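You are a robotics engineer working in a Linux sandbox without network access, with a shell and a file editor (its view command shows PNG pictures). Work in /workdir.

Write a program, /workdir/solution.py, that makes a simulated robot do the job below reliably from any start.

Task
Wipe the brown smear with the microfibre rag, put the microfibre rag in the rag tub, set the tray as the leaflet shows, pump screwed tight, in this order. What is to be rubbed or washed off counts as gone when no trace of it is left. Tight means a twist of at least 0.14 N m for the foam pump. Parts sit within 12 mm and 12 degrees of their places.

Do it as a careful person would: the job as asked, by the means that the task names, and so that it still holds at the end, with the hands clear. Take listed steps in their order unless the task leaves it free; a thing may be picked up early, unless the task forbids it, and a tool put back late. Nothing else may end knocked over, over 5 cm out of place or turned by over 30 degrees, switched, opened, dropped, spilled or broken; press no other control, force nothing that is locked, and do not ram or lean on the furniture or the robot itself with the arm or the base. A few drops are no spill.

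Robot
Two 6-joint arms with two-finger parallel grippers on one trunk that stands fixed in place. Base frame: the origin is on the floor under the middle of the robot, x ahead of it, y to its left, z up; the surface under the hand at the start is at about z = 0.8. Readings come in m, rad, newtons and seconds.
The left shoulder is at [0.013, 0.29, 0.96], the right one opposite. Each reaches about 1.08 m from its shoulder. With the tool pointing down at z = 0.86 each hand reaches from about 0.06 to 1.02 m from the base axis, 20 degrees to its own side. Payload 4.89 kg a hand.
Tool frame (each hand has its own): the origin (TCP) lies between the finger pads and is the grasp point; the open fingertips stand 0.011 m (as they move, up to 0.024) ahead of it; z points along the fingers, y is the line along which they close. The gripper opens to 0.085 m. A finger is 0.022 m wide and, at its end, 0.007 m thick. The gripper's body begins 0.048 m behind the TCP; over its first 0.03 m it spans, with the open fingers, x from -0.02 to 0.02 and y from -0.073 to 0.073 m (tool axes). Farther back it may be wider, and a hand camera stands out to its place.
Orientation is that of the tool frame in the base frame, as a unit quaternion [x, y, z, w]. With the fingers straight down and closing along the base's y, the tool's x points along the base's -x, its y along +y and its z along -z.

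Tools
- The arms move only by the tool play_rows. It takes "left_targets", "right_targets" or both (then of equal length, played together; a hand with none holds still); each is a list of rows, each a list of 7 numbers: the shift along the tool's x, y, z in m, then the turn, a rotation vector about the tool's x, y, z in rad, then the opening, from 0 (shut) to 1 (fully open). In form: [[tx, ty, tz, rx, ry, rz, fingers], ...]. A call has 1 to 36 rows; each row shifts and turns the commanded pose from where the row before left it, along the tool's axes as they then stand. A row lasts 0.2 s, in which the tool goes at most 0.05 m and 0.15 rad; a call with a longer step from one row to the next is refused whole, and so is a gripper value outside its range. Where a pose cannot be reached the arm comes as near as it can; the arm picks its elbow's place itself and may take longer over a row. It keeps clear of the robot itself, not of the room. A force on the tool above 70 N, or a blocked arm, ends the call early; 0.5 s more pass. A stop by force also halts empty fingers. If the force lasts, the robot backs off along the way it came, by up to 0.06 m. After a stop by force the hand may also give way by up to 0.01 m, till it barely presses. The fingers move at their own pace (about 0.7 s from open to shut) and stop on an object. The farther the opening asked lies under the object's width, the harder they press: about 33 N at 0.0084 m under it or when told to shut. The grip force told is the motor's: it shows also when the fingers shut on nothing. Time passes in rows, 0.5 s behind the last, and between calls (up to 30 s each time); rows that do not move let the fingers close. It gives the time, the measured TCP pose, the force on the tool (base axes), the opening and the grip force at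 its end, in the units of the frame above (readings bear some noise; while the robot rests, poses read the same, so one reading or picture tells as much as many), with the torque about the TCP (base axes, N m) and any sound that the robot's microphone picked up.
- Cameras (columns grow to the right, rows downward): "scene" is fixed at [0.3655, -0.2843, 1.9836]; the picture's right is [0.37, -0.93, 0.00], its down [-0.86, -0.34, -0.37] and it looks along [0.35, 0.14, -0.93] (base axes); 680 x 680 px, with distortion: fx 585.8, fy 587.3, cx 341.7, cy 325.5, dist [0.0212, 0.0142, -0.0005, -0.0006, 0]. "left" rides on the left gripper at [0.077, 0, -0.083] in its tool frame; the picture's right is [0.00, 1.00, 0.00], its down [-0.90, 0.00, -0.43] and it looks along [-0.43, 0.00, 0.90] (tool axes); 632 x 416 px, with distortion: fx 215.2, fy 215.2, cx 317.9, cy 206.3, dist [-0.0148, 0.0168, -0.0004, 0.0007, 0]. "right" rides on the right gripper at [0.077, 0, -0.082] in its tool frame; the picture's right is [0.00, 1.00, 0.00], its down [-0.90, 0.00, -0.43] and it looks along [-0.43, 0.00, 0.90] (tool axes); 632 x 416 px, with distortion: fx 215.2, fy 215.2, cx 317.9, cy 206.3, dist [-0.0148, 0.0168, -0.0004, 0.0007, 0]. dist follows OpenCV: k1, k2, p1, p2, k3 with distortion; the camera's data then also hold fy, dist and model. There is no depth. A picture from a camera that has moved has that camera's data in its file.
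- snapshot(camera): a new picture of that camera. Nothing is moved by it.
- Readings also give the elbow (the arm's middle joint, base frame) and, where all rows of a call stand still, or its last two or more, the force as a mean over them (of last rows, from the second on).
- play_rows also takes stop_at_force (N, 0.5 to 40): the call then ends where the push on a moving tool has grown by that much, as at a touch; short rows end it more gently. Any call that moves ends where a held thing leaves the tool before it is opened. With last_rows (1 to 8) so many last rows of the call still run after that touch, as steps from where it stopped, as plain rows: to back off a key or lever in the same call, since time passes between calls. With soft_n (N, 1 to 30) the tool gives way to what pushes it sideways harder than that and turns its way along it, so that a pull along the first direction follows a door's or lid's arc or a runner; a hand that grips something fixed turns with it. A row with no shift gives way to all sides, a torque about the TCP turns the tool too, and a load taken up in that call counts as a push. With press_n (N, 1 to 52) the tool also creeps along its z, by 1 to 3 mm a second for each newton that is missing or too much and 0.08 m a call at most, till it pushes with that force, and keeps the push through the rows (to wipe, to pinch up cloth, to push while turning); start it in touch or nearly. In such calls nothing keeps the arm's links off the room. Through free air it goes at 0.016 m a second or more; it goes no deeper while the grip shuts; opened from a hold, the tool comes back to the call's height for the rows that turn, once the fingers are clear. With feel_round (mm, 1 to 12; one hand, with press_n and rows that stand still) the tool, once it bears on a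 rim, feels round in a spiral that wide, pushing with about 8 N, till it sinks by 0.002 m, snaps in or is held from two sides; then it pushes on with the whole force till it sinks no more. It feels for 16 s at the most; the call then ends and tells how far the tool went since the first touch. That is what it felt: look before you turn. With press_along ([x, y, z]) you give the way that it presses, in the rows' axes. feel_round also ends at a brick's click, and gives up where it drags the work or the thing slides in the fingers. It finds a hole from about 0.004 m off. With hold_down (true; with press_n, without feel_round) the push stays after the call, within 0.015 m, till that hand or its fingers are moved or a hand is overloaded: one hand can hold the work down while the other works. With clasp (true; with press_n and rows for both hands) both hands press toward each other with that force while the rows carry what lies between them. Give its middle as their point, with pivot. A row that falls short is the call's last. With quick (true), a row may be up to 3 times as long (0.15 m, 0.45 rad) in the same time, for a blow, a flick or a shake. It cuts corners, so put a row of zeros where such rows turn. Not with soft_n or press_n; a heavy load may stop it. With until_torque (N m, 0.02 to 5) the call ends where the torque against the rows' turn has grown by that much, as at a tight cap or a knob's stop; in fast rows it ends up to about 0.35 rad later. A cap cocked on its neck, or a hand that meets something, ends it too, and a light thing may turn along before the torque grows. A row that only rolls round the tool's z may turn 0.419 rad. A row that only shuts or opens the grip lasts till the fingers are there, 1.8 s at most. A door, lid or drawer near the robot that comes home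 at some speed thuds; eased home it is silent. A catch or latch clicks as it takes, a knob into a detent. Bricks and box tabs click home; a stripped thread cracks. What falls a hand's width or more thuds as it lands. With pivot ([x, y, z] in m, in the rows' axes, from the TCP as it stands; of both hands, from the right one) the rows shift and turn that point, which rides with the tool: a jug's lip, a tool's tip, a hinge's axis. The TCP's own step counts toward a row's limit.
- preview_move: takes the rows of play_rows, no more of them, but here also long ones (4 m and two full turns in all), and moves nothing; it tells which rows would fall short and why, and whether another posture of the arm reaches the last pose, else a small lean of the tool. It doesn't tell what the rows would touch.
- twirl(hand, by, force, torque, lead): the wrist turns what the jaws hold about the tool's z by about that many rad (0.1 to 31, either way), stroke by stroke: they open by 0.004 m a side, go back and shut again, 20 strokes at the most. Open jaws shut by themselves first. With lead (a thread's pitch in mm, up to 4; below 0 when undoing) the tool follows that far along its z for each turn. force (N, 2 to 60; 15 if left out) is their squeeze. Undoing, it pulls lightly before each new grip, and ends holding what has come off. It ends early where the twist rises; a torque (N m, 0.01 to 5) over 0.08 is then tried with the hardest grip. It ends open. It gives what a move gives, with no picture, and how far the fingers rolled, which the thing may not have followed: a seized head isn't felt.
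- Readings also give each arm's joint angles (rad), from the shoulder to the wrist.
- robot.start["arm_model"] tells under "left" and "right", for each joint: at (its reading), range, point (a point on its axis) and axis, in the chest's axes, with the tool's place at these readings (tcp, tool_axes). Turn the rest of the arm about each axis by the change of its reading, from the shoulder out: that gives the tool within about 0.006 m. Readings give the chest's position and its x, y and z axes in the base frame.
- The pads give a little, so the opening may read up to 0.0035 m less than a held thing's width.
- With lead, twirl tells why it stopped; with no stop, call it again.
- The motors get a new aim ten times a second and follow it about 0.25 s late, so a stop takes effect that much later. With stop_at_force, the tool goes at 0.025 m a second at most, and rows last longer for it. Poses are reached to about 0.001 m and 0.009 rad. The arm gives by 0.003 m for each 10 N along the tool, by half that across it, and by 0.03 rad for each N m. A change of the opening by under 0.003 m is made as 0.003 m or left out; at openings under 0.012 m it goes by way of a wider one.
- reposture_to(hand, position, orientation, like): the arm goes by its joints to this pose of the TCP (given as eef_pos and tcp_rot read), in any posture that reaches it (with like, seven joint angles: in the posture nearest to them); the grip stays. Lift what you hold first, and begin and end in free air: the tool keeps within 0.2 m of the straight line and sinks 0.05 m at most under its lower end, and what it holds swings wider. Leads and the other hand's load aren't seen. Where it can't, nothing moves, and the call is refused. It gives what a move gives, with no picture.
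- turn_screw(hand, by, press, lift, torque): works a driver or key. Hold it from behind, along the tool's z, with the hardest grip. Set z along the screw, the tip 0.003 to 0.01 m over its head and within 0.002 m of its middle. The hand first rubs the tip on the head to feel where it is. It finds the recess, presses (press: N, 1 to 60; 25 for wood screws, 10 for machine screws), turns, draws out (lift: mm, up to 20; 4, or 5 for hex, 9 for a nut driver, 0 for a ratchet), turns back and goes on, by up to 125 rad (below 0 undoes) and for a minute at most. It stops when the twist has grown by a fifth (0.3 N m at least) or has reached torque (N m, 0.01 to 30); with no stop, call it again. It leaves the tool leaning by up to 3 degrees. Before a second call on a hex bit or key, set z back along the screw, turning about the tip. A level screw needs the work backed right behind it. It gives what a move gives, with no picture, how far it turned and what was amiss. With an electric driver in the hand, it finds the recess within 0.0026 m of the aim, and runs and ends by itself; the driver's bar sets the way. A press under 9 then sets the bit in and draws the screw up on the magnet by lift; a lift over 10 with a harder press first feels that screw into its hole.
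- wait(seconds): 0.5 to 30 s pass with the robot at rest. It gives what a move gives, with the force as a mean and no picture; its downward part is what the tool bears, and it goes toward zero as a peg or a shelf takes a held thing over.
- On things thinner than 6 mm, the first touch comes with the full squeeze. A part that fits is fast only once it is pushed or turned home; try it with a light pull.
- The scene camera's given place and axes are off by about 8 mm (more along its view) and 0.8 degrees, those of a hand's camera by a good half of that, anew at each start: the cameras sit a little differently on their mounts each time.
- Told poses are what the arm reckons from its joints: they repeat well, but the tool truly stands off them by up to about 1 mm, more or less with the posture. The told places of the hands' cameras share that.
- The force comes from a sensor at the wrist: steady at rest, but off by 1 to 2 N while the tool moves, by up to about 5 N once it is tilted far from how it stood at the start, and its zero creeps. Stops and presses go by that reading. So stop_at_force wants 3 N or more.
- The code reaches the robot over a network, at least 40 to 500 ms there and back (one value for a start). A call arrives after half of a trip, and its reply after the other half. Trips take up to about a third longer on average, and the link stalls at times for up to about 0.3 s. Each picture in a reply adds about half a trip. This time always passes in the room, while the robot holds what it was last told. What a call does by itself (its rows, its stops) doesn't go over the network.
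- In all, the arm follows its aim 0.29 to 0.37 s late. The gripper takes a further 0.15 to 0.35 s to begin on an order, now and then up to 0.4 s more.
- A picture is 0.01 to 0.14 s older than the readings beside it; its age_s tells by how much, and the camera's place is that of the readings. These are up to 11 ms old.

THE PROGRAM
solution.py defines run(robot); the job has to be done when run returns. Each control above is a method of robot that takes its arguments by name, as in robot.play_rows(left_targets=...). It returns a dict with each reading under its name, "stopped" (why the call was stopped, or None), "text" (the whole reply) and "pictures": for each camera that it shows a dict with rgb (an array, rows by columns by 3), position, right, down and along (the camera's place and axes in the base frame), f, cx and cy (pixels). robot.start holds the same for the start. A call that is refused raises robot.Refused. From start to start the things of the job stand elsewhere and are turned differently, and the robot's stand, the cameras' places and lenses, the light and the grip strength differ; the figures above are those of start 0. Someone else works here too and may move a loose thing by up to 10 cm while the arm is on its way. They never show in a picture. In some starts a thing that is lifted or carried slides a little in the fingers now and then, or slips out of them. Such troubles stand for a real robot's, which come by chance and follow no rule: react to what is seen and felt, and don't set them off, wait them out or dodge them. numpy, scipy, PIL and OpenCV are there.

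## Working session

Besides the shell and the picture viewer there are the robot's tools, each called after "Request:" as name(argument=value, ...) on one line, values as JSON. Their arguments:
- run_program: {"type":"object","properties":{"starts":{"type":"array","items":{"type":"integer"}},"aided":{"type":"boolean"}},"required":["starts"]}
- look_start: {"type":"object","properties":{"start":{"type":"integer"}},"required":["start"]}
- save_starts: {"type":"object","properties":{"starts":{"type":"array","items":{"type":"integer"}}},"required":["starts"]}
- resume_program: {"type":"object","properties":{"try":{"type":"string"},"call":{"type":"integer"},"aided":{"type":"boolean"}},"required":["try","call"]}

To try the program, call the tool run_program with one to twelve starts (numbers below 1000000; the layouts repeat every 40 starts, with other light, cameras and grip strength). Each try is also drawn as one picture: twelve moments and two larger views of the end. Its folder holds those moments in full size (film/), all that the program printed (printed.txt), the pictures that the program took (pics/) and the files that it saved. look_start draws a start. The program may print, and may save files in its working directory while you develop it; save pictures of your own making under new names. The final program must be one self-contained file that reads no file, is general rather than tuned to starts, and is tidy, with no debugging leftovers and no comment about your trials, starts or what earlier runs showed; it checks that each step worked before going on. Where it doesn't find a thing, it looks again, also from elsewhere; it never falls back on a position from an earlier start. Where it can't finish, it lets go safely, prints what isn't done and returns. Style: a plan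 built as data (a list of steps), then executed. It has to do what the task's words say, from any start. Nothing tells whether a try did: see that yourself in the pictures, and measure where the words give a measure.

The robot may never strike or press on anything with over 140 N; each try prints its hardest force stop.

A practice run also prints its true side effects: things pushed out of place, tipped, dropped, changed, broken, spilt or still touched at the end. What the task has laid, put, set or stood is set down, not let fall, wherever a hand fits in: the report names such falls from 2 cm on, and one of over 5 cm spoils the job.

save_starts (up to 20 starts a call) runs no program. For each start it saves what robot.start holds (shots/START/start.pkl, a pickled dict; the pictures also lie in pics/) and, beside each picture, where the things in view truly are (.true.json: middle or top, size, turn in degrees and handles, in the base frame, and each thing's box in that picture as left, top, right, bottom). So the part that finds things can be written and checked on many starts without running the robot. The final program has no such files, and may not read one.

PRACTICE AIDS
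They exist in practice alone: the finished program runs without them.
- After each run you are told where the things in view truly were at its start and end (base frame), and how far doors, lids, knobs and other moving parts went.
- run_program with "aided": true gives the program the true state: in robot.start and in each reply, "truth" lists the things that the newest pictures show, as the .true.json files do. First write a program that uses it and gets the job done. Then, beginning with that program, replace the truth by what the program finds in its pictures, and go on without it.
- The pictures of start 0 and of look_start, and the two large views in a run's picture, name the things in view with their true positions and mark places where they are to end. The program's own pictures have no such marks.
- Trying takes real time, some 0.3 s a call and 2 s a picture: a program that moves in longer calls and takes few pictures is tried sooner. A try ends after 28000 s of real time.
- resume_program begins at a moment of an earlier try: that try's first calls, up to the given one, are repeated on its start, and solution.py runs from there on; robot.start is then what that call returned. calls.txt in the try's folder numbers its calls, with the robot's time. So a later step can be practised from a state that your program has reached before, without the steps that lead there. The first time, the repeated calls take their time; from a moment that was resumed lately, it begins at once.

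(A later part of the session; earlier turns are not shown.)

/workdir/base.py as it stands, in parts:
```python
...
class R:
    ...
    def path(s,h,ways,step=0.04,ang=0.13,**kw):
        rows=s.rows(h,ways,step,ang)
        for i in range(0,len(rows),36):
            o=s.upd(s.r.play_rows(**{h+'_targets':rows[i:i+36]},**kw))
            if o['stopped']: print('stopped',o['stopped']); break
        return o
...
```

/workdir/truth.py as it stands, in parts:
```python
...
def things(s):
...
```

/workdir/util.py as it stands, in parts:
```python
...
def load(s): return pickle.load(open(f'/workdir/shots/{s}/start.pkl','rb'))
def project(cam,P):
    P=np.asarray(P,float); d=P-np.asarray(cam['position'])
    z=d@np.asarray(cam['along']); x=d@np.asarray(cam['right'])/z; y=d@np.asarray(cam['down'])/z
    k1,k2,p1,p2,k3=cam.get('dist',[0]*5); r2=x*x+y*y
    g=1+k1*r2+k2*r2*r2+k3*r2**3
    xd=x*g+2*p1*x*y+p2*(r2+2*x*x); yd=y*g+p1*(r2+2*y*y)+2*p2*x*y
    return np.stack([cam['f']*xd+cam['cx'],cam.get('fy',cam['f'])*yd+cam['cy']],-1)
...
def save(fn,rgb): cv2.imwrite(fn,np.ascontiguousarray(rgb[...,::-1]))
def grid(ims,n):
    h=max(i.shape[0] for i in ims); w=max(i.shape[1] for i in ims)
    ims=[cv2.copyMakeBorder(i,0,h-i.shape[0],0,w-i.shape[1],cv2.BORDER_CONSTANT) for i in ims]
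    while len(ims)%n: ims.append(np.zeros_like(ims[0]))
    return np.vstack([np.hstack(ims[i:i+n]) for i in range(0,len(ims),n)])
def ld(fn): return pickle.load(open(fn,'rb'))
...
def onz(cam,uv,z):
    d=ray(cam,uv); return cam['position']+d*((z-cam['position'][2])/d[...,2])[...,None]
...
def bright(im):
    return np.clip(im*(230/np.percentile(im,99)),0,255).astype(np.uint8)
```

View /workdir/v/b.png

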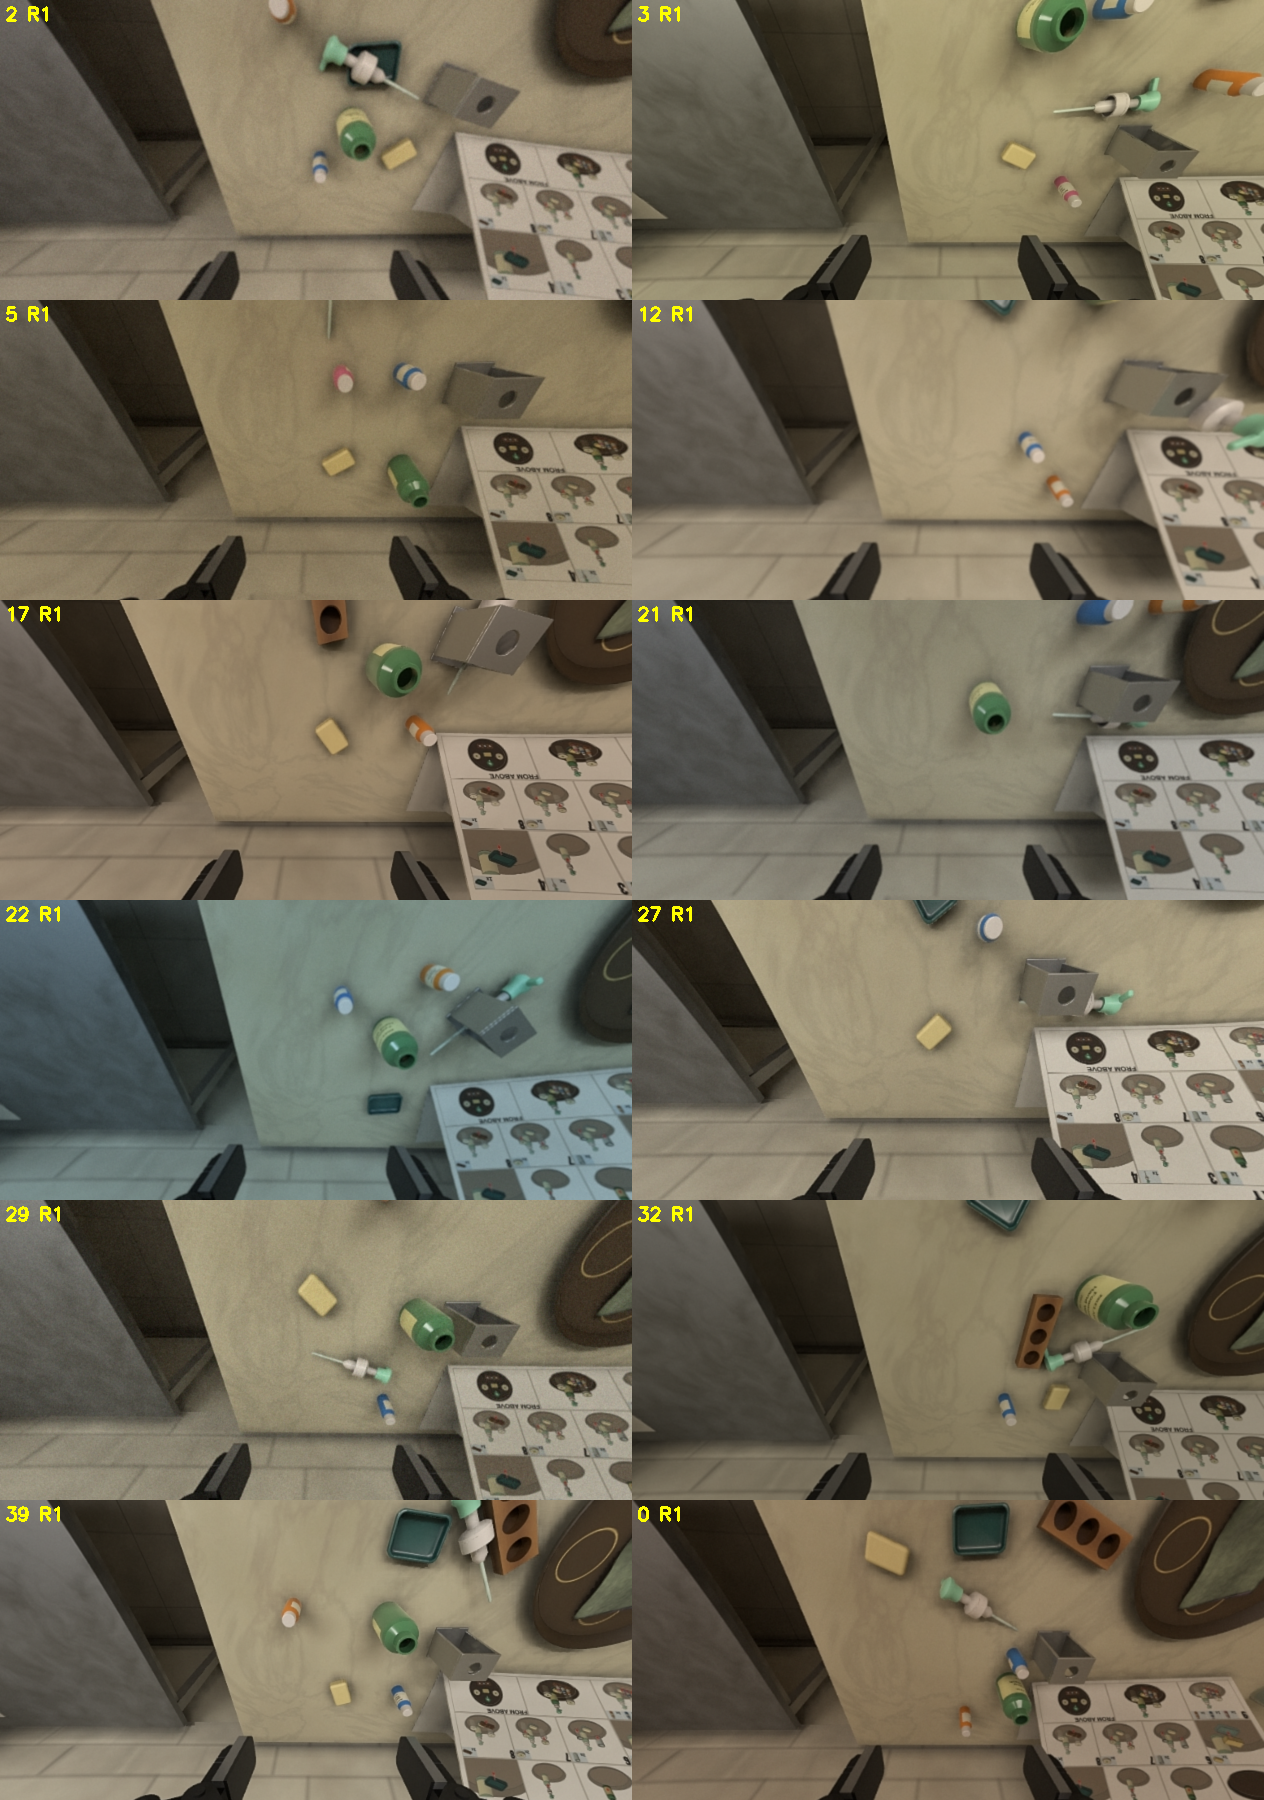

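View /workdir/v/a.png

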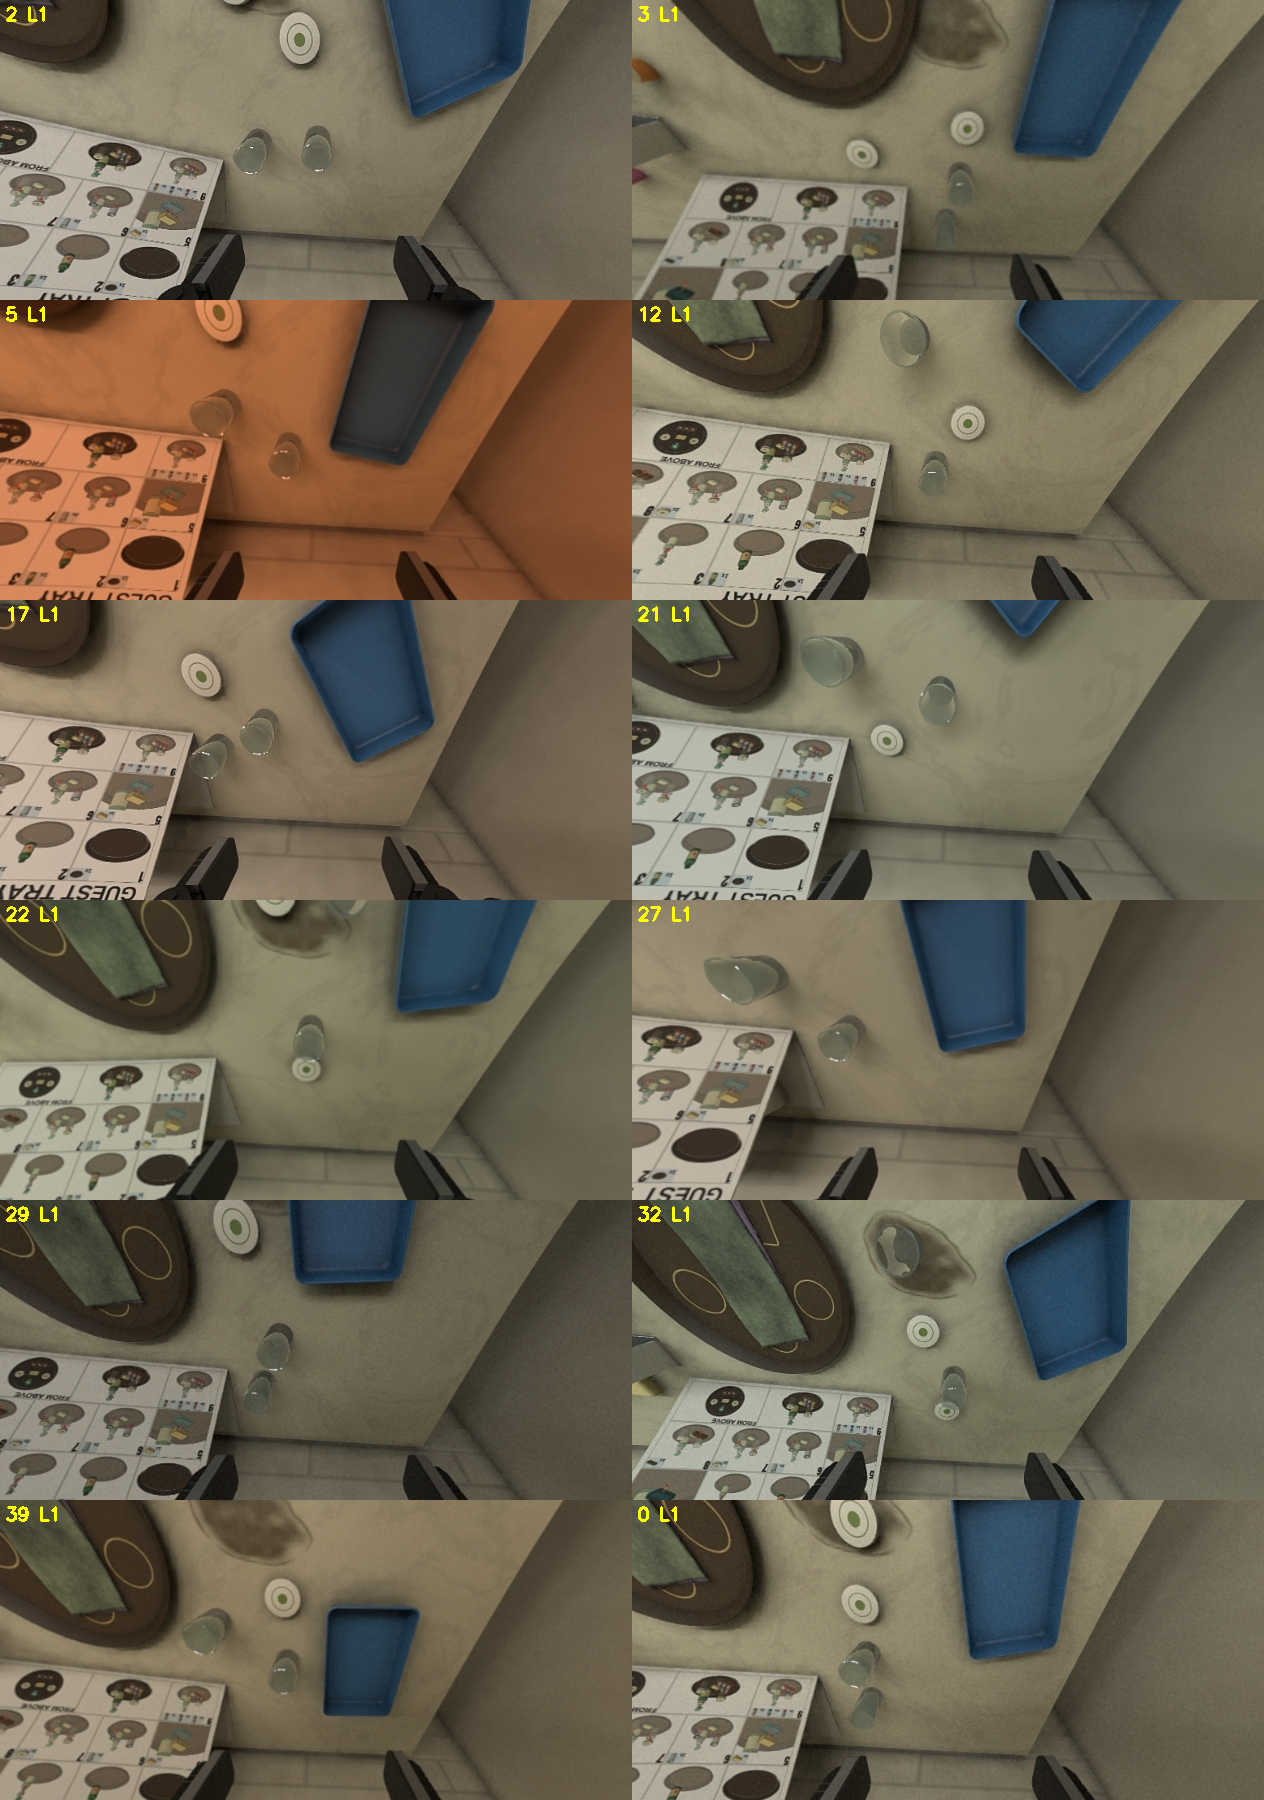

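```bash
cd /workdir && cat > crop.py <<'E'
import sys
from util import *
def crop(fn,P,size,out=300):
    c=ld(fn)['cam']; uv=project(c,P); d=(np.array(P)-c['position'])@np.array(c['along']); h=size*c['f']/d/2
    M=np.array([[2*h/out,0,uv[0]-h],[0,2*h/out,uv[1]-h]])
    im=cv2.warpAffine(bright(c['rgb']),M,(out,out),flags=cv2.INTER_CUBIC|cv2.WARP_INVERSE_MAP)
    return np.ascontiguousarray(im[::-1,::-1])
E
python3 - <<'E'
from crop import *
import glob
ims=[]
for nm,key,sz in [('glass','tooth glass',.14),('cover','glass cover',.09),('block','miniature block',.16),('miniature','miniature',.11),('dish','china dish',.11),('soap','guest soap',.09)]:
    for k in range(3):
        fn=f'runs/012_start0/{nm}{k}.pkl'; d=ld(fn); p=np.array(d['cam']['position'])+0.15*np.array(d['cam']['along'])
        ts=[t for t in d['truth'] if t['name'].endswith(key)]
        if not ts: continue
        t=min(ts,key=lambda t:np.linalg.norm(np.array(t['centre'])-p))
        ims.append(crop(fn,t['centre'],sz,260))
save('v/a.png',grid(ims,6))
E
ls runs/004_start0 runs/006_start0 runs/007_start0 runs/011_start0 runs/010_start0| tr '\n' ' '
```

```text
runs/004_start0: calls.txt film film.png leaf0.pkl leaf1.pkl leaf2.pkl leaf3.pkl leaf4.pkl leaf5.pkl leaf6.pkl pics printed.txt pump0.pkl solution.py stand0.pkl  runs/006_start0: bot0.pkl bot1.pkl bot2.pkl calls.txt clean.pkl film film.png pics printed.txt solution.py tub0.pkl tub1.pkl  runs/007_start0: calls.txt film film.png p0.pkl p1.pkl p2.pkl p3.pkl p3l.pkl p4.pkl p4l.pkl p5.pkl p5l.pkl p6.pkl p6l.pkl pics printed.txt solution.py  runs/010_start0: calls.txt film film.png pics printed.txt solution.py two.pkl twol.pkl twor.pkl  runs/011_start0: block0.pkl block1.pkl block2.pkl calls.txt cover0.pkl cover1.pkl cover2.pkl film film.png glass0.pkl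 glass1.pkl glass2.pkl miniature0.pkl miniature1.pkl miniature2.pkl pics printed.txt solution.py top.pkl 
```

View /workdir/v/a.png

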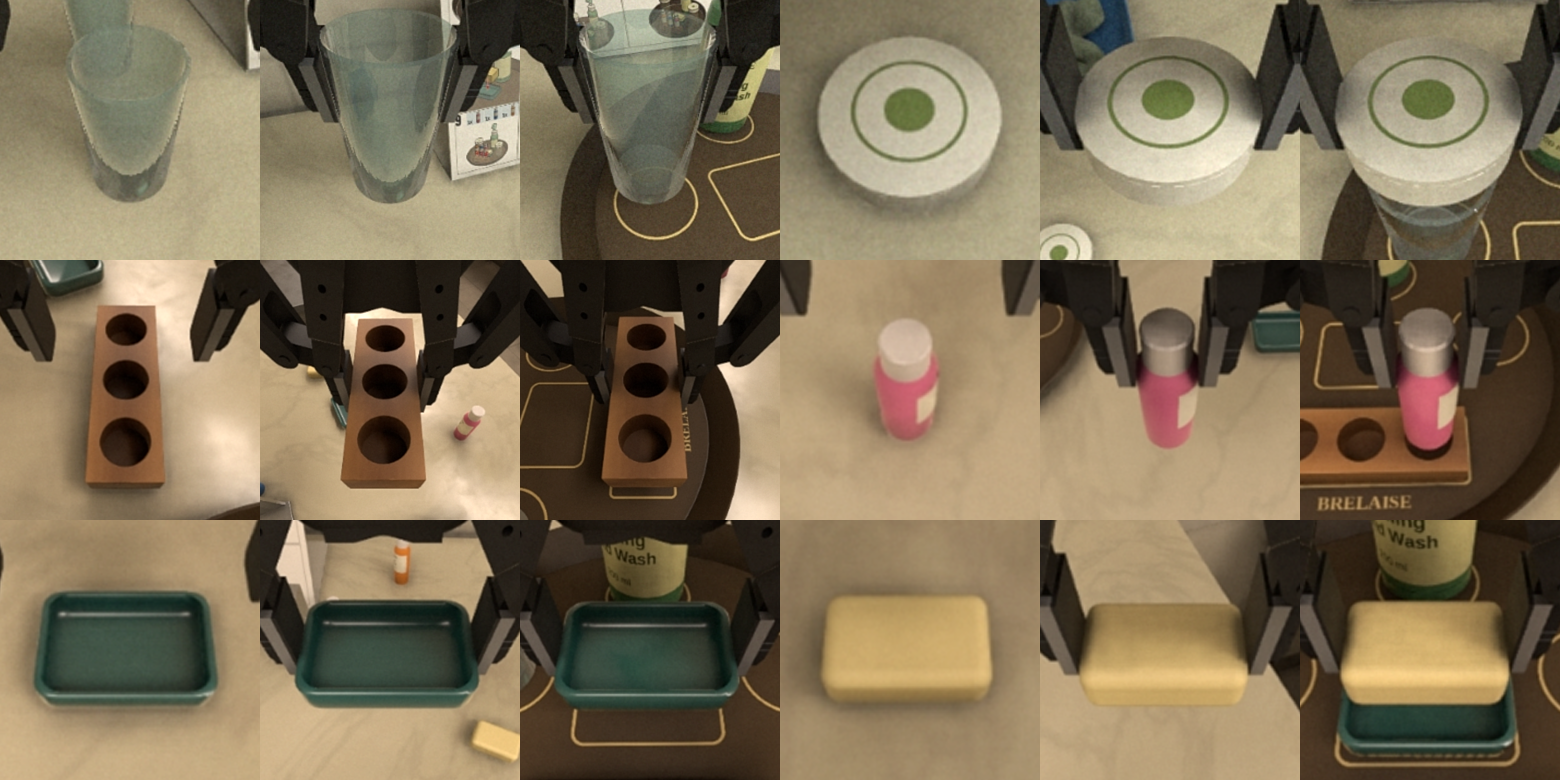

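```bash
cd /workdir && python3 - <<'E'
from crop import *
ims=[]
def T(fn,key):
    d=ld(fn); ts=[t for t in (d['truth'] or []) if t['name'].endswith(key)]
    return ts[0]['centre'] if ts else None
ims.append(crop('runs/004_start0/stand0.pkl',[.873,-.385,.851],.2,390))
ims.append(crop('runs/013_start0/R3.pkl',[.873,-.385,.851],.2,390))
ims.append(crop('runs/013_start0/R2.pkl',[.873,-.385,.851],.2,390))
ims.append(crop('runs/013_start27/R1.pkl',[.773,-.435,.851],.2,390))
ims.append(crop('runs/004_start0/pump0.pkl',[.802,-.525,.811],.2,390))
for fn in ['runs/007_start0/p1.pkl','runs/007_start0/p3l.pkl']:
    ims.append(crop(fn,T(fn,'pump'),.2,390))
fn='runs/006_start0/bot1.pkl'; ims.append(crop(fn,T(fn,'bottle'),.2,390))
for s in (17,22,12,21):
    fn=f'runs/013_start{s}/R3.pkl'
    import truth
    p=truth.things(s)['foam pump'][0]; print(s,p)
    ims.append(crop(f'runs/013_start{s}/R2.pkl',p['centre'],.25,390))
save('v/a.png',grid(ims,4))
E
```

```text
17 {'name': 'foam pump', 'centre': [0.694, -0.367, 0.83], 'size': [0.037, 0.053, 0.165], 'yaw': 81.0, 'tilt': 96, 'foot_top_z': [0.789, 0.87], 'box': [383, 147, 454, 217]}
22 {'name': 'foam pump', 'centre': [0.81, -0.318, 0.835], 'size': [0.037, 0.053, 0.165], 'yaw': 46.0, 'tilt': 99, 'foot_top_z': [0.793, 0.876], 'box': [471, 170, 506, 253]}
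12 {'name': 'foam pump', 'centre': [0.792, -0.252, 0.893], 'size': [0.037, 0.053, 0.165], 'yaw': 27.0, 'tilt': 6, 'foot_top_z': [0.808, 0.978], 'box': [478, 303, 510, 338]}
21 {'name': 'foam pump', 'centre': [0.807, -0.329, 0.819], 'size': [0.037, 0.053, 0.165], 'yaw': 135.0, 'tilt': 93, 'foot_top_z': [0.795, 0.844], 'box': [433, 340, 520, 392]}
```

View /workdir/v/a.png

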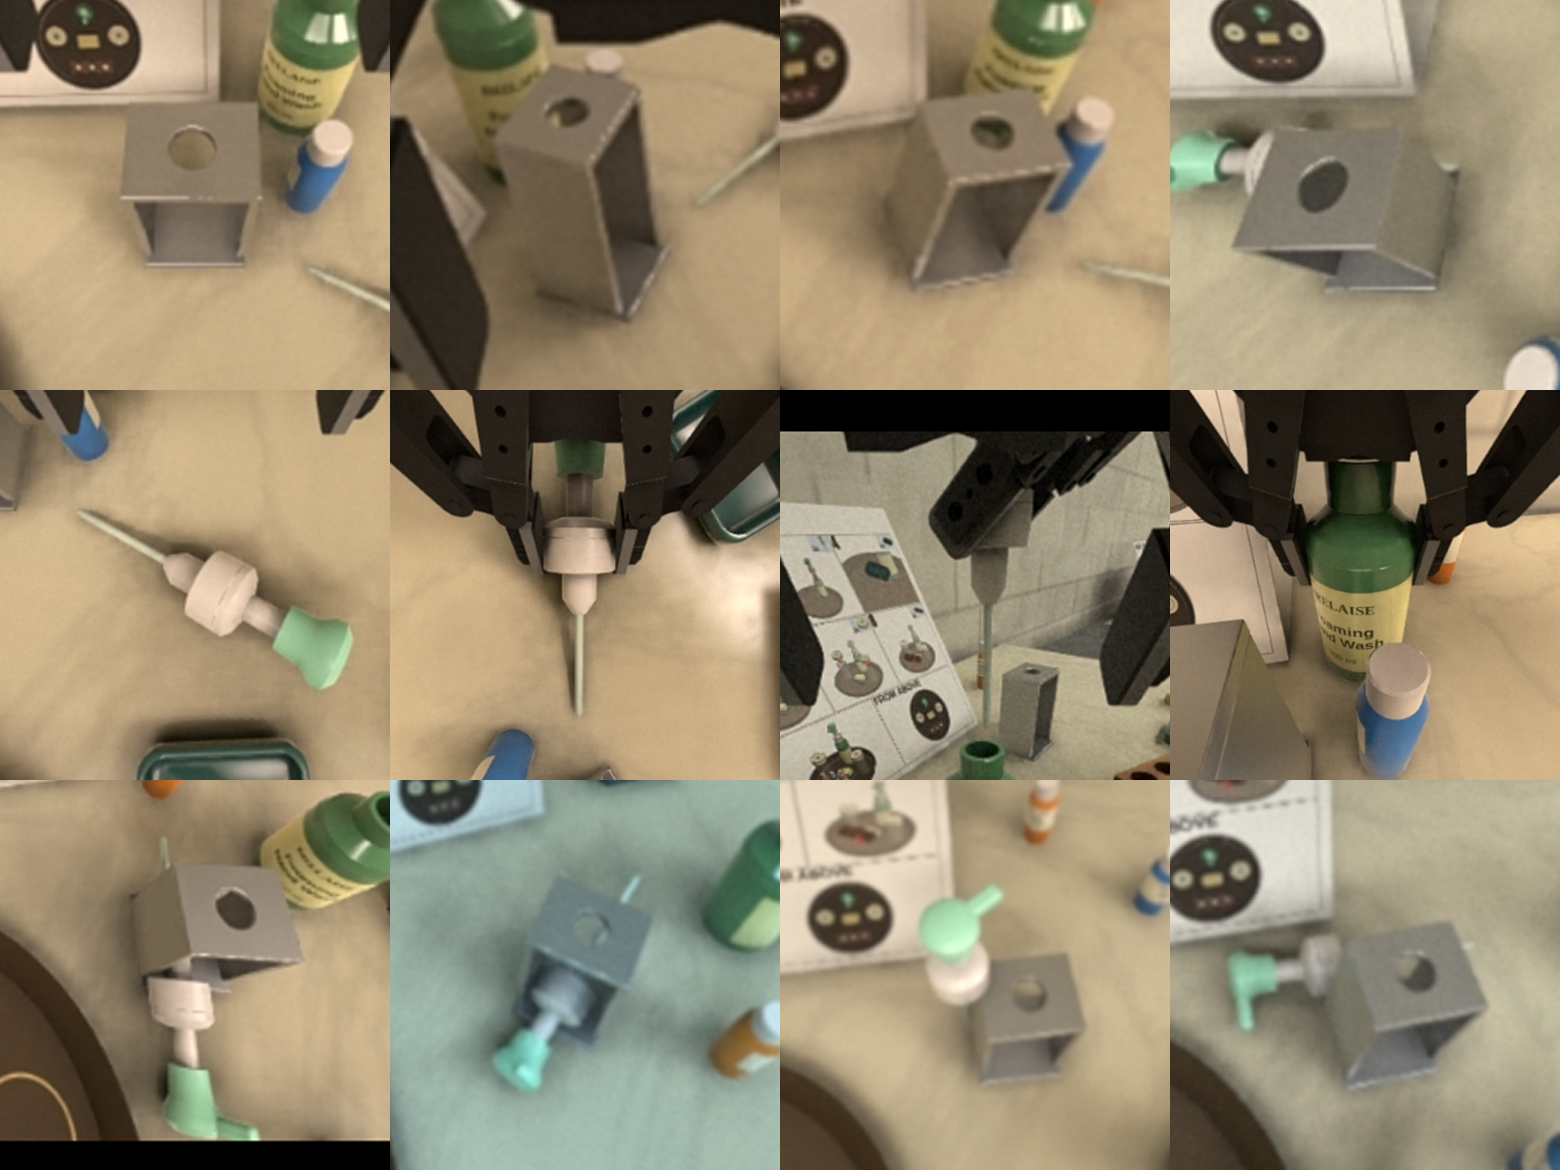

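```bash
mkdir -p /workdir/src && cd /workdir && cat > src/a_geometry.py <<'E'
"""Wipe the smear, put the rag in its tub and set the guest tray as the leaflet shows.

Every thing is known by a model made of convex parts. The hand cameras find the models by
colour and fix them by their outlines; grasps and paths are sampled and checked against the
same models. Poses are 4x4 matrices in the base frame, often in batches.
"""
import cv2
import numpy as np
from scipy.spatial import ConvexHull
from scipy.spatial.transform import Rotation

HANDS = ("left", "right")
COUNTER = 0.8
UP = np.array([0.0, 0.0, 1.0])
RANDOM = np.random.default_rng(1)


# ------------------------------------------------------------------ geometry

def pose(at=(0.0, 0.0, 0.0), turn=(0.0, 0.0, 0.0)):
    """Poses from positions and rotation vectors."""
    at, turn = np.broadcast_arrays(np.asarray(at, float), np.asarray(turn, float))
    out = np.zeros(at.shape[:-1] + (4, 4))
    matrices = Rotation.from_rotvec(turn.reshape(-1, 3).copy()).as_matrix()
    out[..., :3, :3] = matrices.reshape(at.shape + (3,))
    out[..., :3, 3] = at
    out[..., 3, 3] = 1.0
    return out


def shift(x=0.0, y=0.0, z=0.0):
    return pose(np.stack(np.broadcast_arrays(x, y, z), -1))


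def spin(axis, angle):
    """Poses that turn by `angle` about the axis "x", "y" or "z"."""
    return pose(turn=np.multiply.outer(angle, np.eye(3)["xyz".index(axis)]))


def inverse(poses):
    return np.linalg.inv(poses)


def apply(poses, points):
    return points @ np.swapaxes(poses[..., :3, :3], -1, -2) + poses[..., None, :3, 3]


def norm(vectors):
    return np.sqrt(np.sum(np.square(vectors), axis=-1))


def turn_of(poses):
    return Rotation.from_matrix(poses[..., :3, :3]).as_rotvec()


def heading(vector):
    return np.arctan2(vector[..., 1], vector[..., 0])


def wrap(angle, period=2 * np.pi):
    return (angle + period / 2) % period - period / 2


def lean(poses):
    """The angle between the poses' z and the vertical."""
    return np.arccos(np.clip(poses[..., 2, 2], -1.0, 1.0))


def nudged(start, steps, about):
    """`start` shifted by steps[:3] and turned by steps[3:] about one of its own points."""
    steps = np.asarray(steps, float)
    centre = start[..., :3, :3] @ about + start[..., :3, 3]
    return pose(centre + steps[..., :3], steps[..., 3:]) @ pose(-centre) @ start


def between(start, end, shares):
    """Poses on the straight way from one pose to another."""
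    shares = np.asarray(shares, float)[:, None]
    return nudged(start, shares * np.r_[end[:3, 3] - start[:3, 3], turn_of(end @ inverse(start))],
                  np.zeros(3))


def directions(count):
    """Unit vectors spread evenly over the sphere."""
    k = np.arange(count) + 0.5
    z = 1 - 2 * k / count
    flat = np.sqrt(1 - z * z)
    return np.stack([flat * np.cos(2.399963 * k), flat * np.sin(2.399963 * k), z], -1)
E
cat > src/b_models.py <<'E'


# ------------------------------------------------------------------ models

class Part:
    """A convex solid: a rectangle of half sides `core`, grown by the radii of a profile (z, r).

    The role is "solid", "bulk" (solid, but without a clear outline), "patch" (printed on a
    face) or "line" (a thin printed outline). A solid with a `wall` is hollow along its z.
    """

    def __init__(self, paints, profile, core=(0.0, 0.0), at=None, role="solid", wall=0.0):
        self.paints = tuple(paints.split())
        self.role, self.wall = role, wall
        self.at = np.eye(4) if at is None else at
        self.flat = role in ("patch", "line")
        if self.flat:
            (z, r), = profile
            profile = [(z - 1e-4, r), (z + 1e-4, r)]
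        heights, radii = np.array(profile, float).T
        self.core, self.radius = np.array(core, float), radii.max()
        self.middle = self.at @ shift(z=(heights.min() + heights.max()) / 2)
        self.half_height = np.ptp(heights) / 2
        count = 4 * int(1 + 45 * np.sqrt(self.radius))
        angle = (np.arange(count) + 0.5) * 2 * np.pi / count
        ring = np.stack([np.cos(angle), np.sin(angle)], -1)
        corners = np.sign(ring) * self.core
        ring /= 1 - (np.pi / count) ** 2 / 3
        self.corners = apply(self.at, np.vstack(
            [np.c_[corners + r * ring, np.full(count, z)] for z, r in profile]))
        self.hull = ConvexHull(self.corners)

    def holds(self, points):
        planes = self.hull.equations
        return np.max(points @ planes[:, :3].T + planes[:, 3], axis=1) < 2e-5

    def samples(self, count):
        """Points on the surface, their normals and the area that each stands for."""
        triangles = self.corners[self.hull.simplices]
        areas = norm(np.cross(triangles[:, 1] - triangles[:, 0], triangles[:, 2] - triangles[:, 0])) / 2
        order = np.argsort(np.round(self.hull.equations[:, 2], 1) * 10 + heading(self.hull.equations))
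        chosen = order[np.searchsorted(np.cumsum(areas[order]), (np.arange(count) + 0.5) / count * areas.sum())]
        points = np.einsum("nk,nkj->nj", RANDOM.dirichlet(np.ones(3), count), triangles[chosen])
        return points, self.hull.equations[chosen, :3], np.full(count, areas.sum() / count)


def box(paints, low, high, role="solid"):
    low, high = np.array(low), np.array(high)
    return Part(paints, [(low[2], 4e-4), (high[2], 4e-4)], (high - low)[:2] / 2 - 4e-4,
                shift(*(low + high)[:2] / 2), role)


def patch(paints, z, radius, x=0.0, y=0.0, core=(0.0, 0.0), role="patch"):
    return Part(paints, [(z, radius)], core, shift(x, y), role)


class Model:
    """A kind of thing, with its origin under its middle and its z up."""

    def __init__(self, key, parts, symmetry=0, rests=(), count=220):
        self.key, self.parts, self.symmetry = tuple(key.split()), parts, symmetry
        self.solids = [part for part in parts if not part.flat]
        self.corners = np.vstack([part.corners for part in self.solids])
        self.corners = self.corners[ConvexHull(self.corners).vertices]
        self.centre = (self.corners.min(0) + self.corners.max(0)) / 2
        self.reach = norm(self.corners - self.centre).max()
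        self.height = self.corners[:, 2].max()
        self.rests = [self.grounded(rest, 0.0) for rest in (np.eye(4), *rests)]
        painted = [part for part in parts if part.role != "line"]
        shares = np.array([part.hull.area for part in painted]) ** 0.6
        samples = []
        for part, share in zip(painted, shares / shares.sum()):
            points, normals, areas = part.samples(int(count * share) + 2)
            keep = np.ones(len(points), bool)
            for other in painted:
                if other is not part and (not part.flat or painted.index(other) > painted.index(part)):
                    keep &= ~other.holds(points)
            if part.flat:
                keep &= normals @ part.at[:3, 2] > 0.5
            samples.append((points[keep], normals[keep], areas[keep], np.full(keep.sum(), parts.index(part))))
        self.points, self.normals, self.areas, self.owners = (np.concatenate(x) for x in zip(*samples))
        self.halo_normals = directions(90)
        self.halo = self.corners[np.argmax(self.halo_normals @ self.corners.T, axis=1)]

    def lowest(self, poses):
        return (poses[..., 2, :3] @ self.corners.T).min(-1) + poses[..., 2, 3]

    def grounded(self, poses, level):
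        """The poses raised or lowered till the thing touches the height `level`."""
        return shift(z=level - self.lowest(poses)) @ poses


LYING = spin("y", np.pi / 2)
OVERTURNED = spin("y", np.pi)
HOLE_PITCH, HOLE_FLOOR, TRAY_FLOOR = 0.039, 0.005, 0.004


def miniature(paint):
    return Model(paint, [Part(paint + " cream", [(0, .0125), (.002, .0135), (.057, .0135), (.063, .0105)]),
                         Part("white", [(.064, .011), (.082, .011)])], rests=[LYING], count=140)


MODELS = {
    "tray": Model("brown", [
        Part("brown gold rag", [(0, .145), (.024, .154)], wall=.017),
        Part("brown gold rag", [(0, .14), (TRAY_FLOOR, .14)], role="bulk"),
        patch("gold", TRAY_FLOOR, .0315, x=.086, role="line"),
        patch("gold", TRAY_FLOOR, .0315, x=.018, y=.091, role="line"),
        patch("gold", TRAY_FLOOR, .0315, x=.018, y=-.091, role="line"),
        patch("gold", TRAY_FLOOR, .004, core=(.0275, .0395), role="line"),
        patch("gold", TRAY_FLOOR, .004, x=-.080, core=(.021, .0625), role="line")], symmetry=1),
    "tub": Model("blue", [
        Part("blue", [(0, .012), (.044, .015)], (.098, .058), wall=.007),
        Part("blue", [(0, .01), (.004, .01)], (.098, .058), role="bulk")], symmetry=2),
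    "stand": Model("steel", [
        box("steel", (-.025, -.0275, .099), (.025, .0275, .102)),
        box("steel", (-.025, -.0275, 0), (.025, -.0245, .102)),
        box("steel", (-.025, .0245, 0), (.025, .0275, .102)),
        box("steel", (-.03, -.03, 0), (.03, .03, .003))], symmetry=2),
    "bottle": Model("green", [
        Part("green label", [(0, .025), (.003, .027), (.088, .027), (.104, .015)]),
        Part("green", [(.104, .014), (.125, .014)], wall=.003)], rests=[LYING]),
    "pump": Model("mint", [
        Part("tube", [(0, .0022), (.07, .0022)]),
        Part("white", [(.069, .004), (.078, .009), (.093, .009)]),
        Part("white", [(.093, .0183), (.1145, .0183), (.119, .012)]),
        Part("white", [(.119, .0055), (.1375, .0055)]),
        Part("mint", [(.1375, .0097), (.151, .0115)]),
        Part("mint", [(.151, .0115), (.157, .0157), (.162, .0145), (.165, .009)]),
        Part("mint", [(.01, .005), (.0345, .004)], at=shift(z=.158) @ spin("y", np.pi / 2))],
        symmetry=1, rests=[spin("y", np.radians(78)), spin("x", np.radians(93)), spin("x", np.radians(-93))]),
    "dish": Model("teal", [
        Part("teal", [(0, .006), (.013, .008), (.016, .007)], (.0195, .031), wall=.004),
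        Part("teal", [(0, .005), (.003, .005)], (.0195, .031), role="bulk")], symmetry=2, rests=[OVERTURNED]),
    "soap": Model("yellow", [
        Part("yellow", [(0, .002), (.0015, .005), (.005, .006), (.017, .006), (.0205, .005), (.022, .002)],
             (.013, .024))], symmetry=2, rests=[LYING], count=140),
    "glass": Model("glass", [Part("glass", [(0, .0215), (.085, .026)], wall=.003)], rests=[spin("y", 1.52)]),
    "cover": Model("white leaf", [
        Part("white shade", [(0, .029), (.016, .029)], role="bulk"),
        patch("white", .016, .029), patch("leaf", .0162, .0075),
        patch("leaf", .0162, .0182, role="line")], rests=[OVERTURNED]),
    "block": Model("wood", [box("wood", (-.021, -.0625, 0), (.021, .0625, .024))]
                   + [patch("hole", .024, .015, y=k * HOLE_PITCH) for k in (-1, 0, 1)],
                   symmetry=2, rests=[LYING, OVERTURNED]),
    "orange": miniature("orange"), "azure": miniature("azure"), "pink": miniature("pink"),
}
E
cat > dev.py <<'E'
"""load src/*.py into one namespace + truth helpers"""
import glob,pickle,sys,os,types,numpy as np
def source(upto='z',root='/workdir/src'): return ''.join(open(f).read() for f in sorted(glob.glob(root+'/*.py')) if os.path.basename(f)[0]<=upto)
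def core(upto='z'):
    m=types.ModuleType('core'); sys.modules['core']=m
    for f in sorted(glob.glob('/workdir/src/*.py')):
        if os.path.basename(f)[0]<=upto: exec(compile(open(f).read(),f,'exec'),m.__dict__)
    return m
KIND={'guest tray':'tray','tub':'tub','foam wash bottle':'bottle','miniature block':'block','body lotion miniature':'orange','mouth rinse miniature':'azure','face gel miniature':'pink','tooth glass':'glass','glass cover':'cover','china dish':'dish','guest soap':'soap','foam pump':'pump'}
def true_pose(C,t):
    k=KIND[t['name']]; yaw=np.radians(t['yaw'])
    if k=='tub': return C.shift(t['top'][0],t['top'][1],t['top'][2]-.004)@C.spin('z',yaw+np.pi/2)
    m=C.MODELS[k]
    if k=='pump':
        tl=np.radians(t['tilt'])
        if t['tilt']<30: R=C.spin('z',yaw-np.pi/2)
        elif t['tilt']<86: R=C.spin('z',yaw-np.pi/2)@C.spin('y',tl)
        else: R=C.spin('z',yaw)@C.spin('x',tl)
        return C.pose(t['centre'])@R@C.shift(-.008,0,-.0825)
    return C.pose(t['centre'])@C.spin('z',yaw+np.pi/2)@C.shift(z=-t['size'][2]/2)
def true_things(C,s):
    import truth
    out=[]
    for n,ts in truth.things(s%40).items():
        if n in KIND:
            for t in ts: out.append((KIND[n],true_pose(C,t)))
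    return out
np.set_printoptions(precision=4,suppress=True,linewidth=170)
E
python3 - <<'E'
import time; t=time.time()
import dev; C=dev.core(); print(time.time()-t)
for k,m in C.MODELS.items(): print(k,len(m.points),len(m.corners),m.centre,round(m.reach,3))
from util import *
# exposure / white balance constancy between views
for s in (0,5,22,12):
    for nm in 'L0 L1 L2 L3 L4 R0 R1 R2 R3 R4'.split():
        c=ld(f'runs/013_start{s}/{nm}.pkl')['cam']
        im=c['rgb'].astype(float); g=im[385:410,290:340].mean((0,1))
        H,W=im.shape[:2]; uv=np.stack(np.meshgrid(np.arange(0,W,8),np.arange(0,240,8)),-1).reshape(-1,2)
        P=onz(c,uv,.8); ok=(P[:,0]>.42)&(P[:,0]<1.05)&(P[:,1]>-.65)&(P[:,1]<.45)
        px=im[uv[ok,1],uv[ok,0]]; b=px.sum(1); px=px[b>np.percentile(b,50)]; m=np.median(px,0)
        print(s,nm,m,np.round(np.log(m/m[1]),3),g.round(1))
E
```

```text
0.3914031982421875
tray 74 144 [0.    0.    0.012] 0.155
tub 88 48 [0.    0.    0.022] 0.131
stand 203 12 [0.    0.    0.051] 0.066
bottle 207 120 [0.     0.     0.0625] 0.067
pump 191 124 [0.0081 0.     0.0825] 0.084
dish 86 60 [0.    0.    0.008] 0.045
soap 142 96 [0.    0.    0.011] 0.034
glass 222 64 [0.     0.     0.0425] 0.05
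cover 129 64 [0.    0.    0.008] 0.03
block 168 8 [0.    0.    0.012] 0.067
orange 143 92 [ 0.    -0.     0.041] 0.043
azure 143 92 [ 0.    -0.     0.041] 0.043
pink 143 92 [ 0.    -0.     0.041] 0.043
0 L0 [162. 154. 125.] [ 0.051  0.    -0.209] [110.9 103.1  81.3]
0 L1 [147. 138. 111.] [ 0.063  0.    -0.218] [122.2 115.6  97.3]
0 L2 [139. 130. 104.] [ 0.067  0.    -0.223] [114.  107.6  90.7]
0 L3 [155.  147.  120.5] [ 0.053  0.    -0.199] [106.6 100.   79.9]
0 L4 [145. 137. 119.] [ 0.057  0.    -0.141] [70.9 66.5 54.2]
0 R0 [142. 124.  95.] [ 0.136  0.    -0.266] [19.8 16.5 12.8]
0 R1 [135. 116.  89.] [ 0.152  0.    -0.265] [20.8 16.9 11.6]
0 R2 [129. 111.  85.] [ 0.15   0.    -0.267] [18.6 15.  10.1]
0 R3 [144. 126.  98.] [ 0.134  0.    -0.251] [21.8 17.8 12.3]
0 R4 [145. 127. 101.] [ 0.133  0.    -0.229] [23.1 18.9 13.3]
5 L0 [188. 116.  68.] [ 0.483  0.    -0.534] [41.9 22.9 12.3]
5 L1 [177. 108.  63.] [ 0.494  0.    -0.539] [38.8 20.3  9.4]
5 L2 [177. 108.  64.] [ 0.494  0.    -0.523] [38.3 20.1  9.6]
5 L3 [180.  111.5  67. ] [ 0.479  0.    -0.509] [37.8 20.1  9.7]
5 L4 [151.  91.  53.] [ 0.506  0.    -0.541] [31.7 15.6  6.3]
5 R0 [142. 128.  94.] [ 0.104  0.    -0.309] [24.  21.3 16.5]
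5 R1 [143. 128.  94.] [ 0.111  0.    -0.309] [21.8 18.7 12.5]
5 R2 [139. 124.  92.] [ 0.114  0.    -0.298] [20.5 17.4 11.7]
5 R3 [136. 120.  90.] [ 0.125  0.    -0.288] [23.2 19.9 13.3]
5 R4 [146. 129.  97.] [ 0.124  0.    -0.285] [27.5 23.5 16.3]
22 L0 [161. 157. 126.] [ 0.025  0.    -0.22 ] [28.3 28.1 24.2]
22 L1 [137.5 133.  105. ] [ 0.033  0.    -0.236] [24.3 23.9 18.8]
22 L2 [136. 132. 104.] [ 0.03   0.    -0.238] [24.3 23.8 19. ]
22 L3 [152. 149. 120.] [ 0.02   0.    -0.216] [29.3 28.7 23.5]
22 L4 [152.  149.  127.5] [ 0.02   0.    -0.156] [23.3 22.4 17. ]
22 R0 [130. 149. 140.] [-0.136  0.    -0.062] [18.3 23.4 25. ]
22 R1 [122. 140. 131.] [-0.138  0.    -0.066] [16.8 21.2 20.5]
22 R2 [120. 138. 128.] [-0.14   0.    -0.075] [17.9 22.3 21.6]
22 R3 [122. 141. 137.] [-0.145  0.    -0.029] [18.3 22.9 22.3]
22 R4 [119. 138. 134.] [-0.148  0.    -0.029] [18.4 23.  22.3]
12 L0 [169. 159. 129.] [ 0.061  0.    -0.209] [89.4 83.7 68.2]
12 L1 [154.  145.5 116. ] [ 0.057  0.    -0.227] [139.  132.4 111. ]
12 L2 [173. 165. 133.] [ 0.047  0.    -0.216] [154.6 147.1 124.2]
12 L3 [161. 153. 126.] [ 0.051  0.    -0.194] [123.  114.2  89.2]
12 L4 [145. 137. 115.] [ 0.057  0.    -0.175] [88.6 84.5 72.5]
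12 R0 [198. 180. 145.] [ 0.095  0.    -0.216] [40.3 37.  32.6]
12 R1 [172. 157. 125.] [ 0.091  0.    -0.228] [29.5 26.3 20.5]
12 R2 [172. 157. 126.] [ 0.091  0.    -0.22 ] [31.9 28.5 22.4]
12 R3 [165.5 153.  132. ] [ 0.079  0.    -0.148] [30.9 27.4 21. ]
12 R4 [167. 153. 129.] [ 0.088  0.    -0.171] [33.  29.4 22.8]
```

```bash
cd /workdir && python3 - <<'E'
from util import *
from scipy.spatial.transform import Rotation as Rot
np.set_printoptions(precision=4,suppress=True,linewidth=170)
rows=[]
for s in range(40):
    st=load(s)
    for h in('left','right'):
        c=st['pictures'][h]; R=Rot.from_quat(st[h+'_tcp_rot']).as_matrix(); p=np.array(st[h+'_eef_pos'])
        rows.append([*(R.T@(np.array(c['position'])-p)),*(R.T@np.array(c['along'])),c['f'],c['fy']/c['f'],c['cx'],c['cy'],*c['dist'][:2],*c['rgb'].shape[:2],*p])
rows=np.array(rows); print(rows.min(0)); print(rows.max(0)); print(rows.std(0))
print(st.keys(), c.keys())
E
```

```text
[  0.0757  -0.0012  -0.0827  -0.4332  -0.0018   0.9012 215.2      1.     317.9    206.3     -0.0148   0.0168 416.     632.       0.4547  -0.3535   1.0957]
[  0.0781   0.0013  -0.0816  -0.4274   0.0028   0.9042 215.2      1.     317.9    206.3     -0.0148   0.0168 416.     632.       0.6556   0.4399   1.204 ]
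[0.0006 0.0006 0.0002 0.0011 0.001  0.0005 0.     0.     0.     0.     0.     0.     0.     0.     0.0456 0.2343 0.0326]
dict_keys(['stopped', 'text', 'time', 'left_eef_pos', 'left_tcp_rot', 'left_contact_force', 'left_ft_torque', 'left_width', 'left_grasp_force', 'left_joint angles', 'left_elbow', 'right_eef_pos', 'right_tcp_rot', 'right_contact_force', 'right_ft_torque', 'right_width', 'right_grasp_force', 'right_joint angles', 'right_elbow', 'chest position', 'chest axes', 'pictures', 'arm_model']) dict_keys(['position', 'right', 'down', 'along', 'f', 'cx', 'cy', 'fy', 'dist', 'model', 'age_s', 'rgb'])
```

```bash
cd /workdir && python3 - <<'E'
from util import *
from scipy.spatial.transform import Rotation as Rot
np.set_printoptions(precision=5,suppress=True,linewidth=170)
for s in (0,5):
  for nm in 'L0 L1 L2 L3 L4 R0 R1 R3'.split():
    d=ld(f'runs/013_start{s}/{nm}.pkl'); h='left' if nm[0]=='L' else 'right'; st=d['st']; c=d['cam']
    R=Rot.from_quat(st[h+'_tcp_rot']).as_matrix(); p=np.array(st[h+'_eef_pos'])
    print(s,nm,R.T@(np.array(c['position'])-p),R.T@np.array(c['along']),R.T@np.array(c['right']),st[h+'_tcp_rot'],c['age_s'])
print(c['position'],c['along'],p); print(st['text'][:1500])
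E
```

```text
0 L0 [ 0.07729  0.00007 -0.08214] [-0.43022  0.00019  0.90262] [0.0012  1.00001 0.00031] [0.002, 0.998, -0.002, -0.066] 0.027
0 L1 [ 0.07781  0.00005 -0.08167] [-0.43174  0.00087  0.90207] [-0.00032  0.99994 -0.00115] [-0.044, 0.991, 0.006, 0.126] 0.04
0 L2 [ 0.07735  0.00001 -0.08241] [-0.42935 -0.00375  0.90311] [-0.00155  0.99998  0.00326] [-0.087, 0.99, 0.011, 0.11] 0.026
0 L3 [ 0.07671  0.00027 -0.08158] [-0.42852 -0.00104  0.90358] [-0.00122  0.99992  0.00058] [-0.574, 0.819, -0.004, -0.003] 0.022
0 L4 [ 0.07729 -0.00089 -0.08211] [-0.43133 -0.00016  0.90228] [0.00114 0.99991 0.00068] [0.642, 0.762, -0.056, 0.062] 0.041
0 R0 [ 0.0755  -0.00073 -0.08139] [-0.42994 -0.00248  0.90287] [-0.00148  1.00001  0.00186] [-0.001, 0.998, -0.001, -0.065] 0.038
0 R1 [ 0.0759  -0.00039 -0.08056] [-0.43116 -0.00169  0.90229] [0.00124 1.      0.00249] [0.001, 0.992, 0.002, 0.124] 0.024
0 R3 [ 0.07548  0.00069 -0.08115] [-0.43043 -0.0003   0.90271] [0.00052 0.99995 0.00051] [0.573, 0.82, 0.001, -0.003] 0.019
5 L0 [ 0.07672 -0.00083 -0.08225] [-0.43128 -0.00026  0.90228] [-0.00021  1.       0.00027] [0.0, 0.998, 0.001, -0.065] 0.051
5 L1 [ 0.07745 -0.00042 -0.082  ] [-0.43373  0.00086  0.90108] [ 0.00027  1.      -0.00099] [-0.042, 0.991, 0.004, 0.124] 0.022
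5 L2 [ 0.07676 -0.00017 -0.0826 ] [-0.42968 -0.00138  0.90289] [-0.00085  0.99998  0.00111] [-0.088, 0.99, 0.012, 0.11] 0.041
5 L3 [ 0.07699 -0.00005 -0.08236] [-0.42941  0.00094  0.90314] [ 0.00162  1.00006 -0.00036] [-0.574, 0.819, -0.003, -0.003] 0.023
5 L4 [ 0.07627 -0.00009 -0.08222] [-0.43036  0.0004   0.9026 ] [ 0.00062  0.99994 -0.00024] [0.641, 0.763, -0.057, 0.064] 0.029
5 R0 [ 0.07593  0.00081 -0.08284] [-0.42557  0.00098  0.90488] [ 0.00001  1.00001 -0.00105] [-0.002, 0.998, -0.001, -0.062] 0.026
5 R1 [ 0.07719  0.00083 -0.08182] [-0.43252 -0.00132  0.90161] [0.00038 1.      0.0016 ] [0.001, 0.993, 0.0, 0.122] 0.054
5 R3 [ 0.07767  0.00091 -0.08261] [-0.43022  0.0002   0.90262] [0.00244 0.99995 0.00097] [0.574, 0.819, 0.001, -0.004] 0.052
[ 0.5413 -0.0645  1.1279] [ 0.1421 -0.3987 -0.9059] [ 0.5665 -0.1373  1.0447]
taken
```

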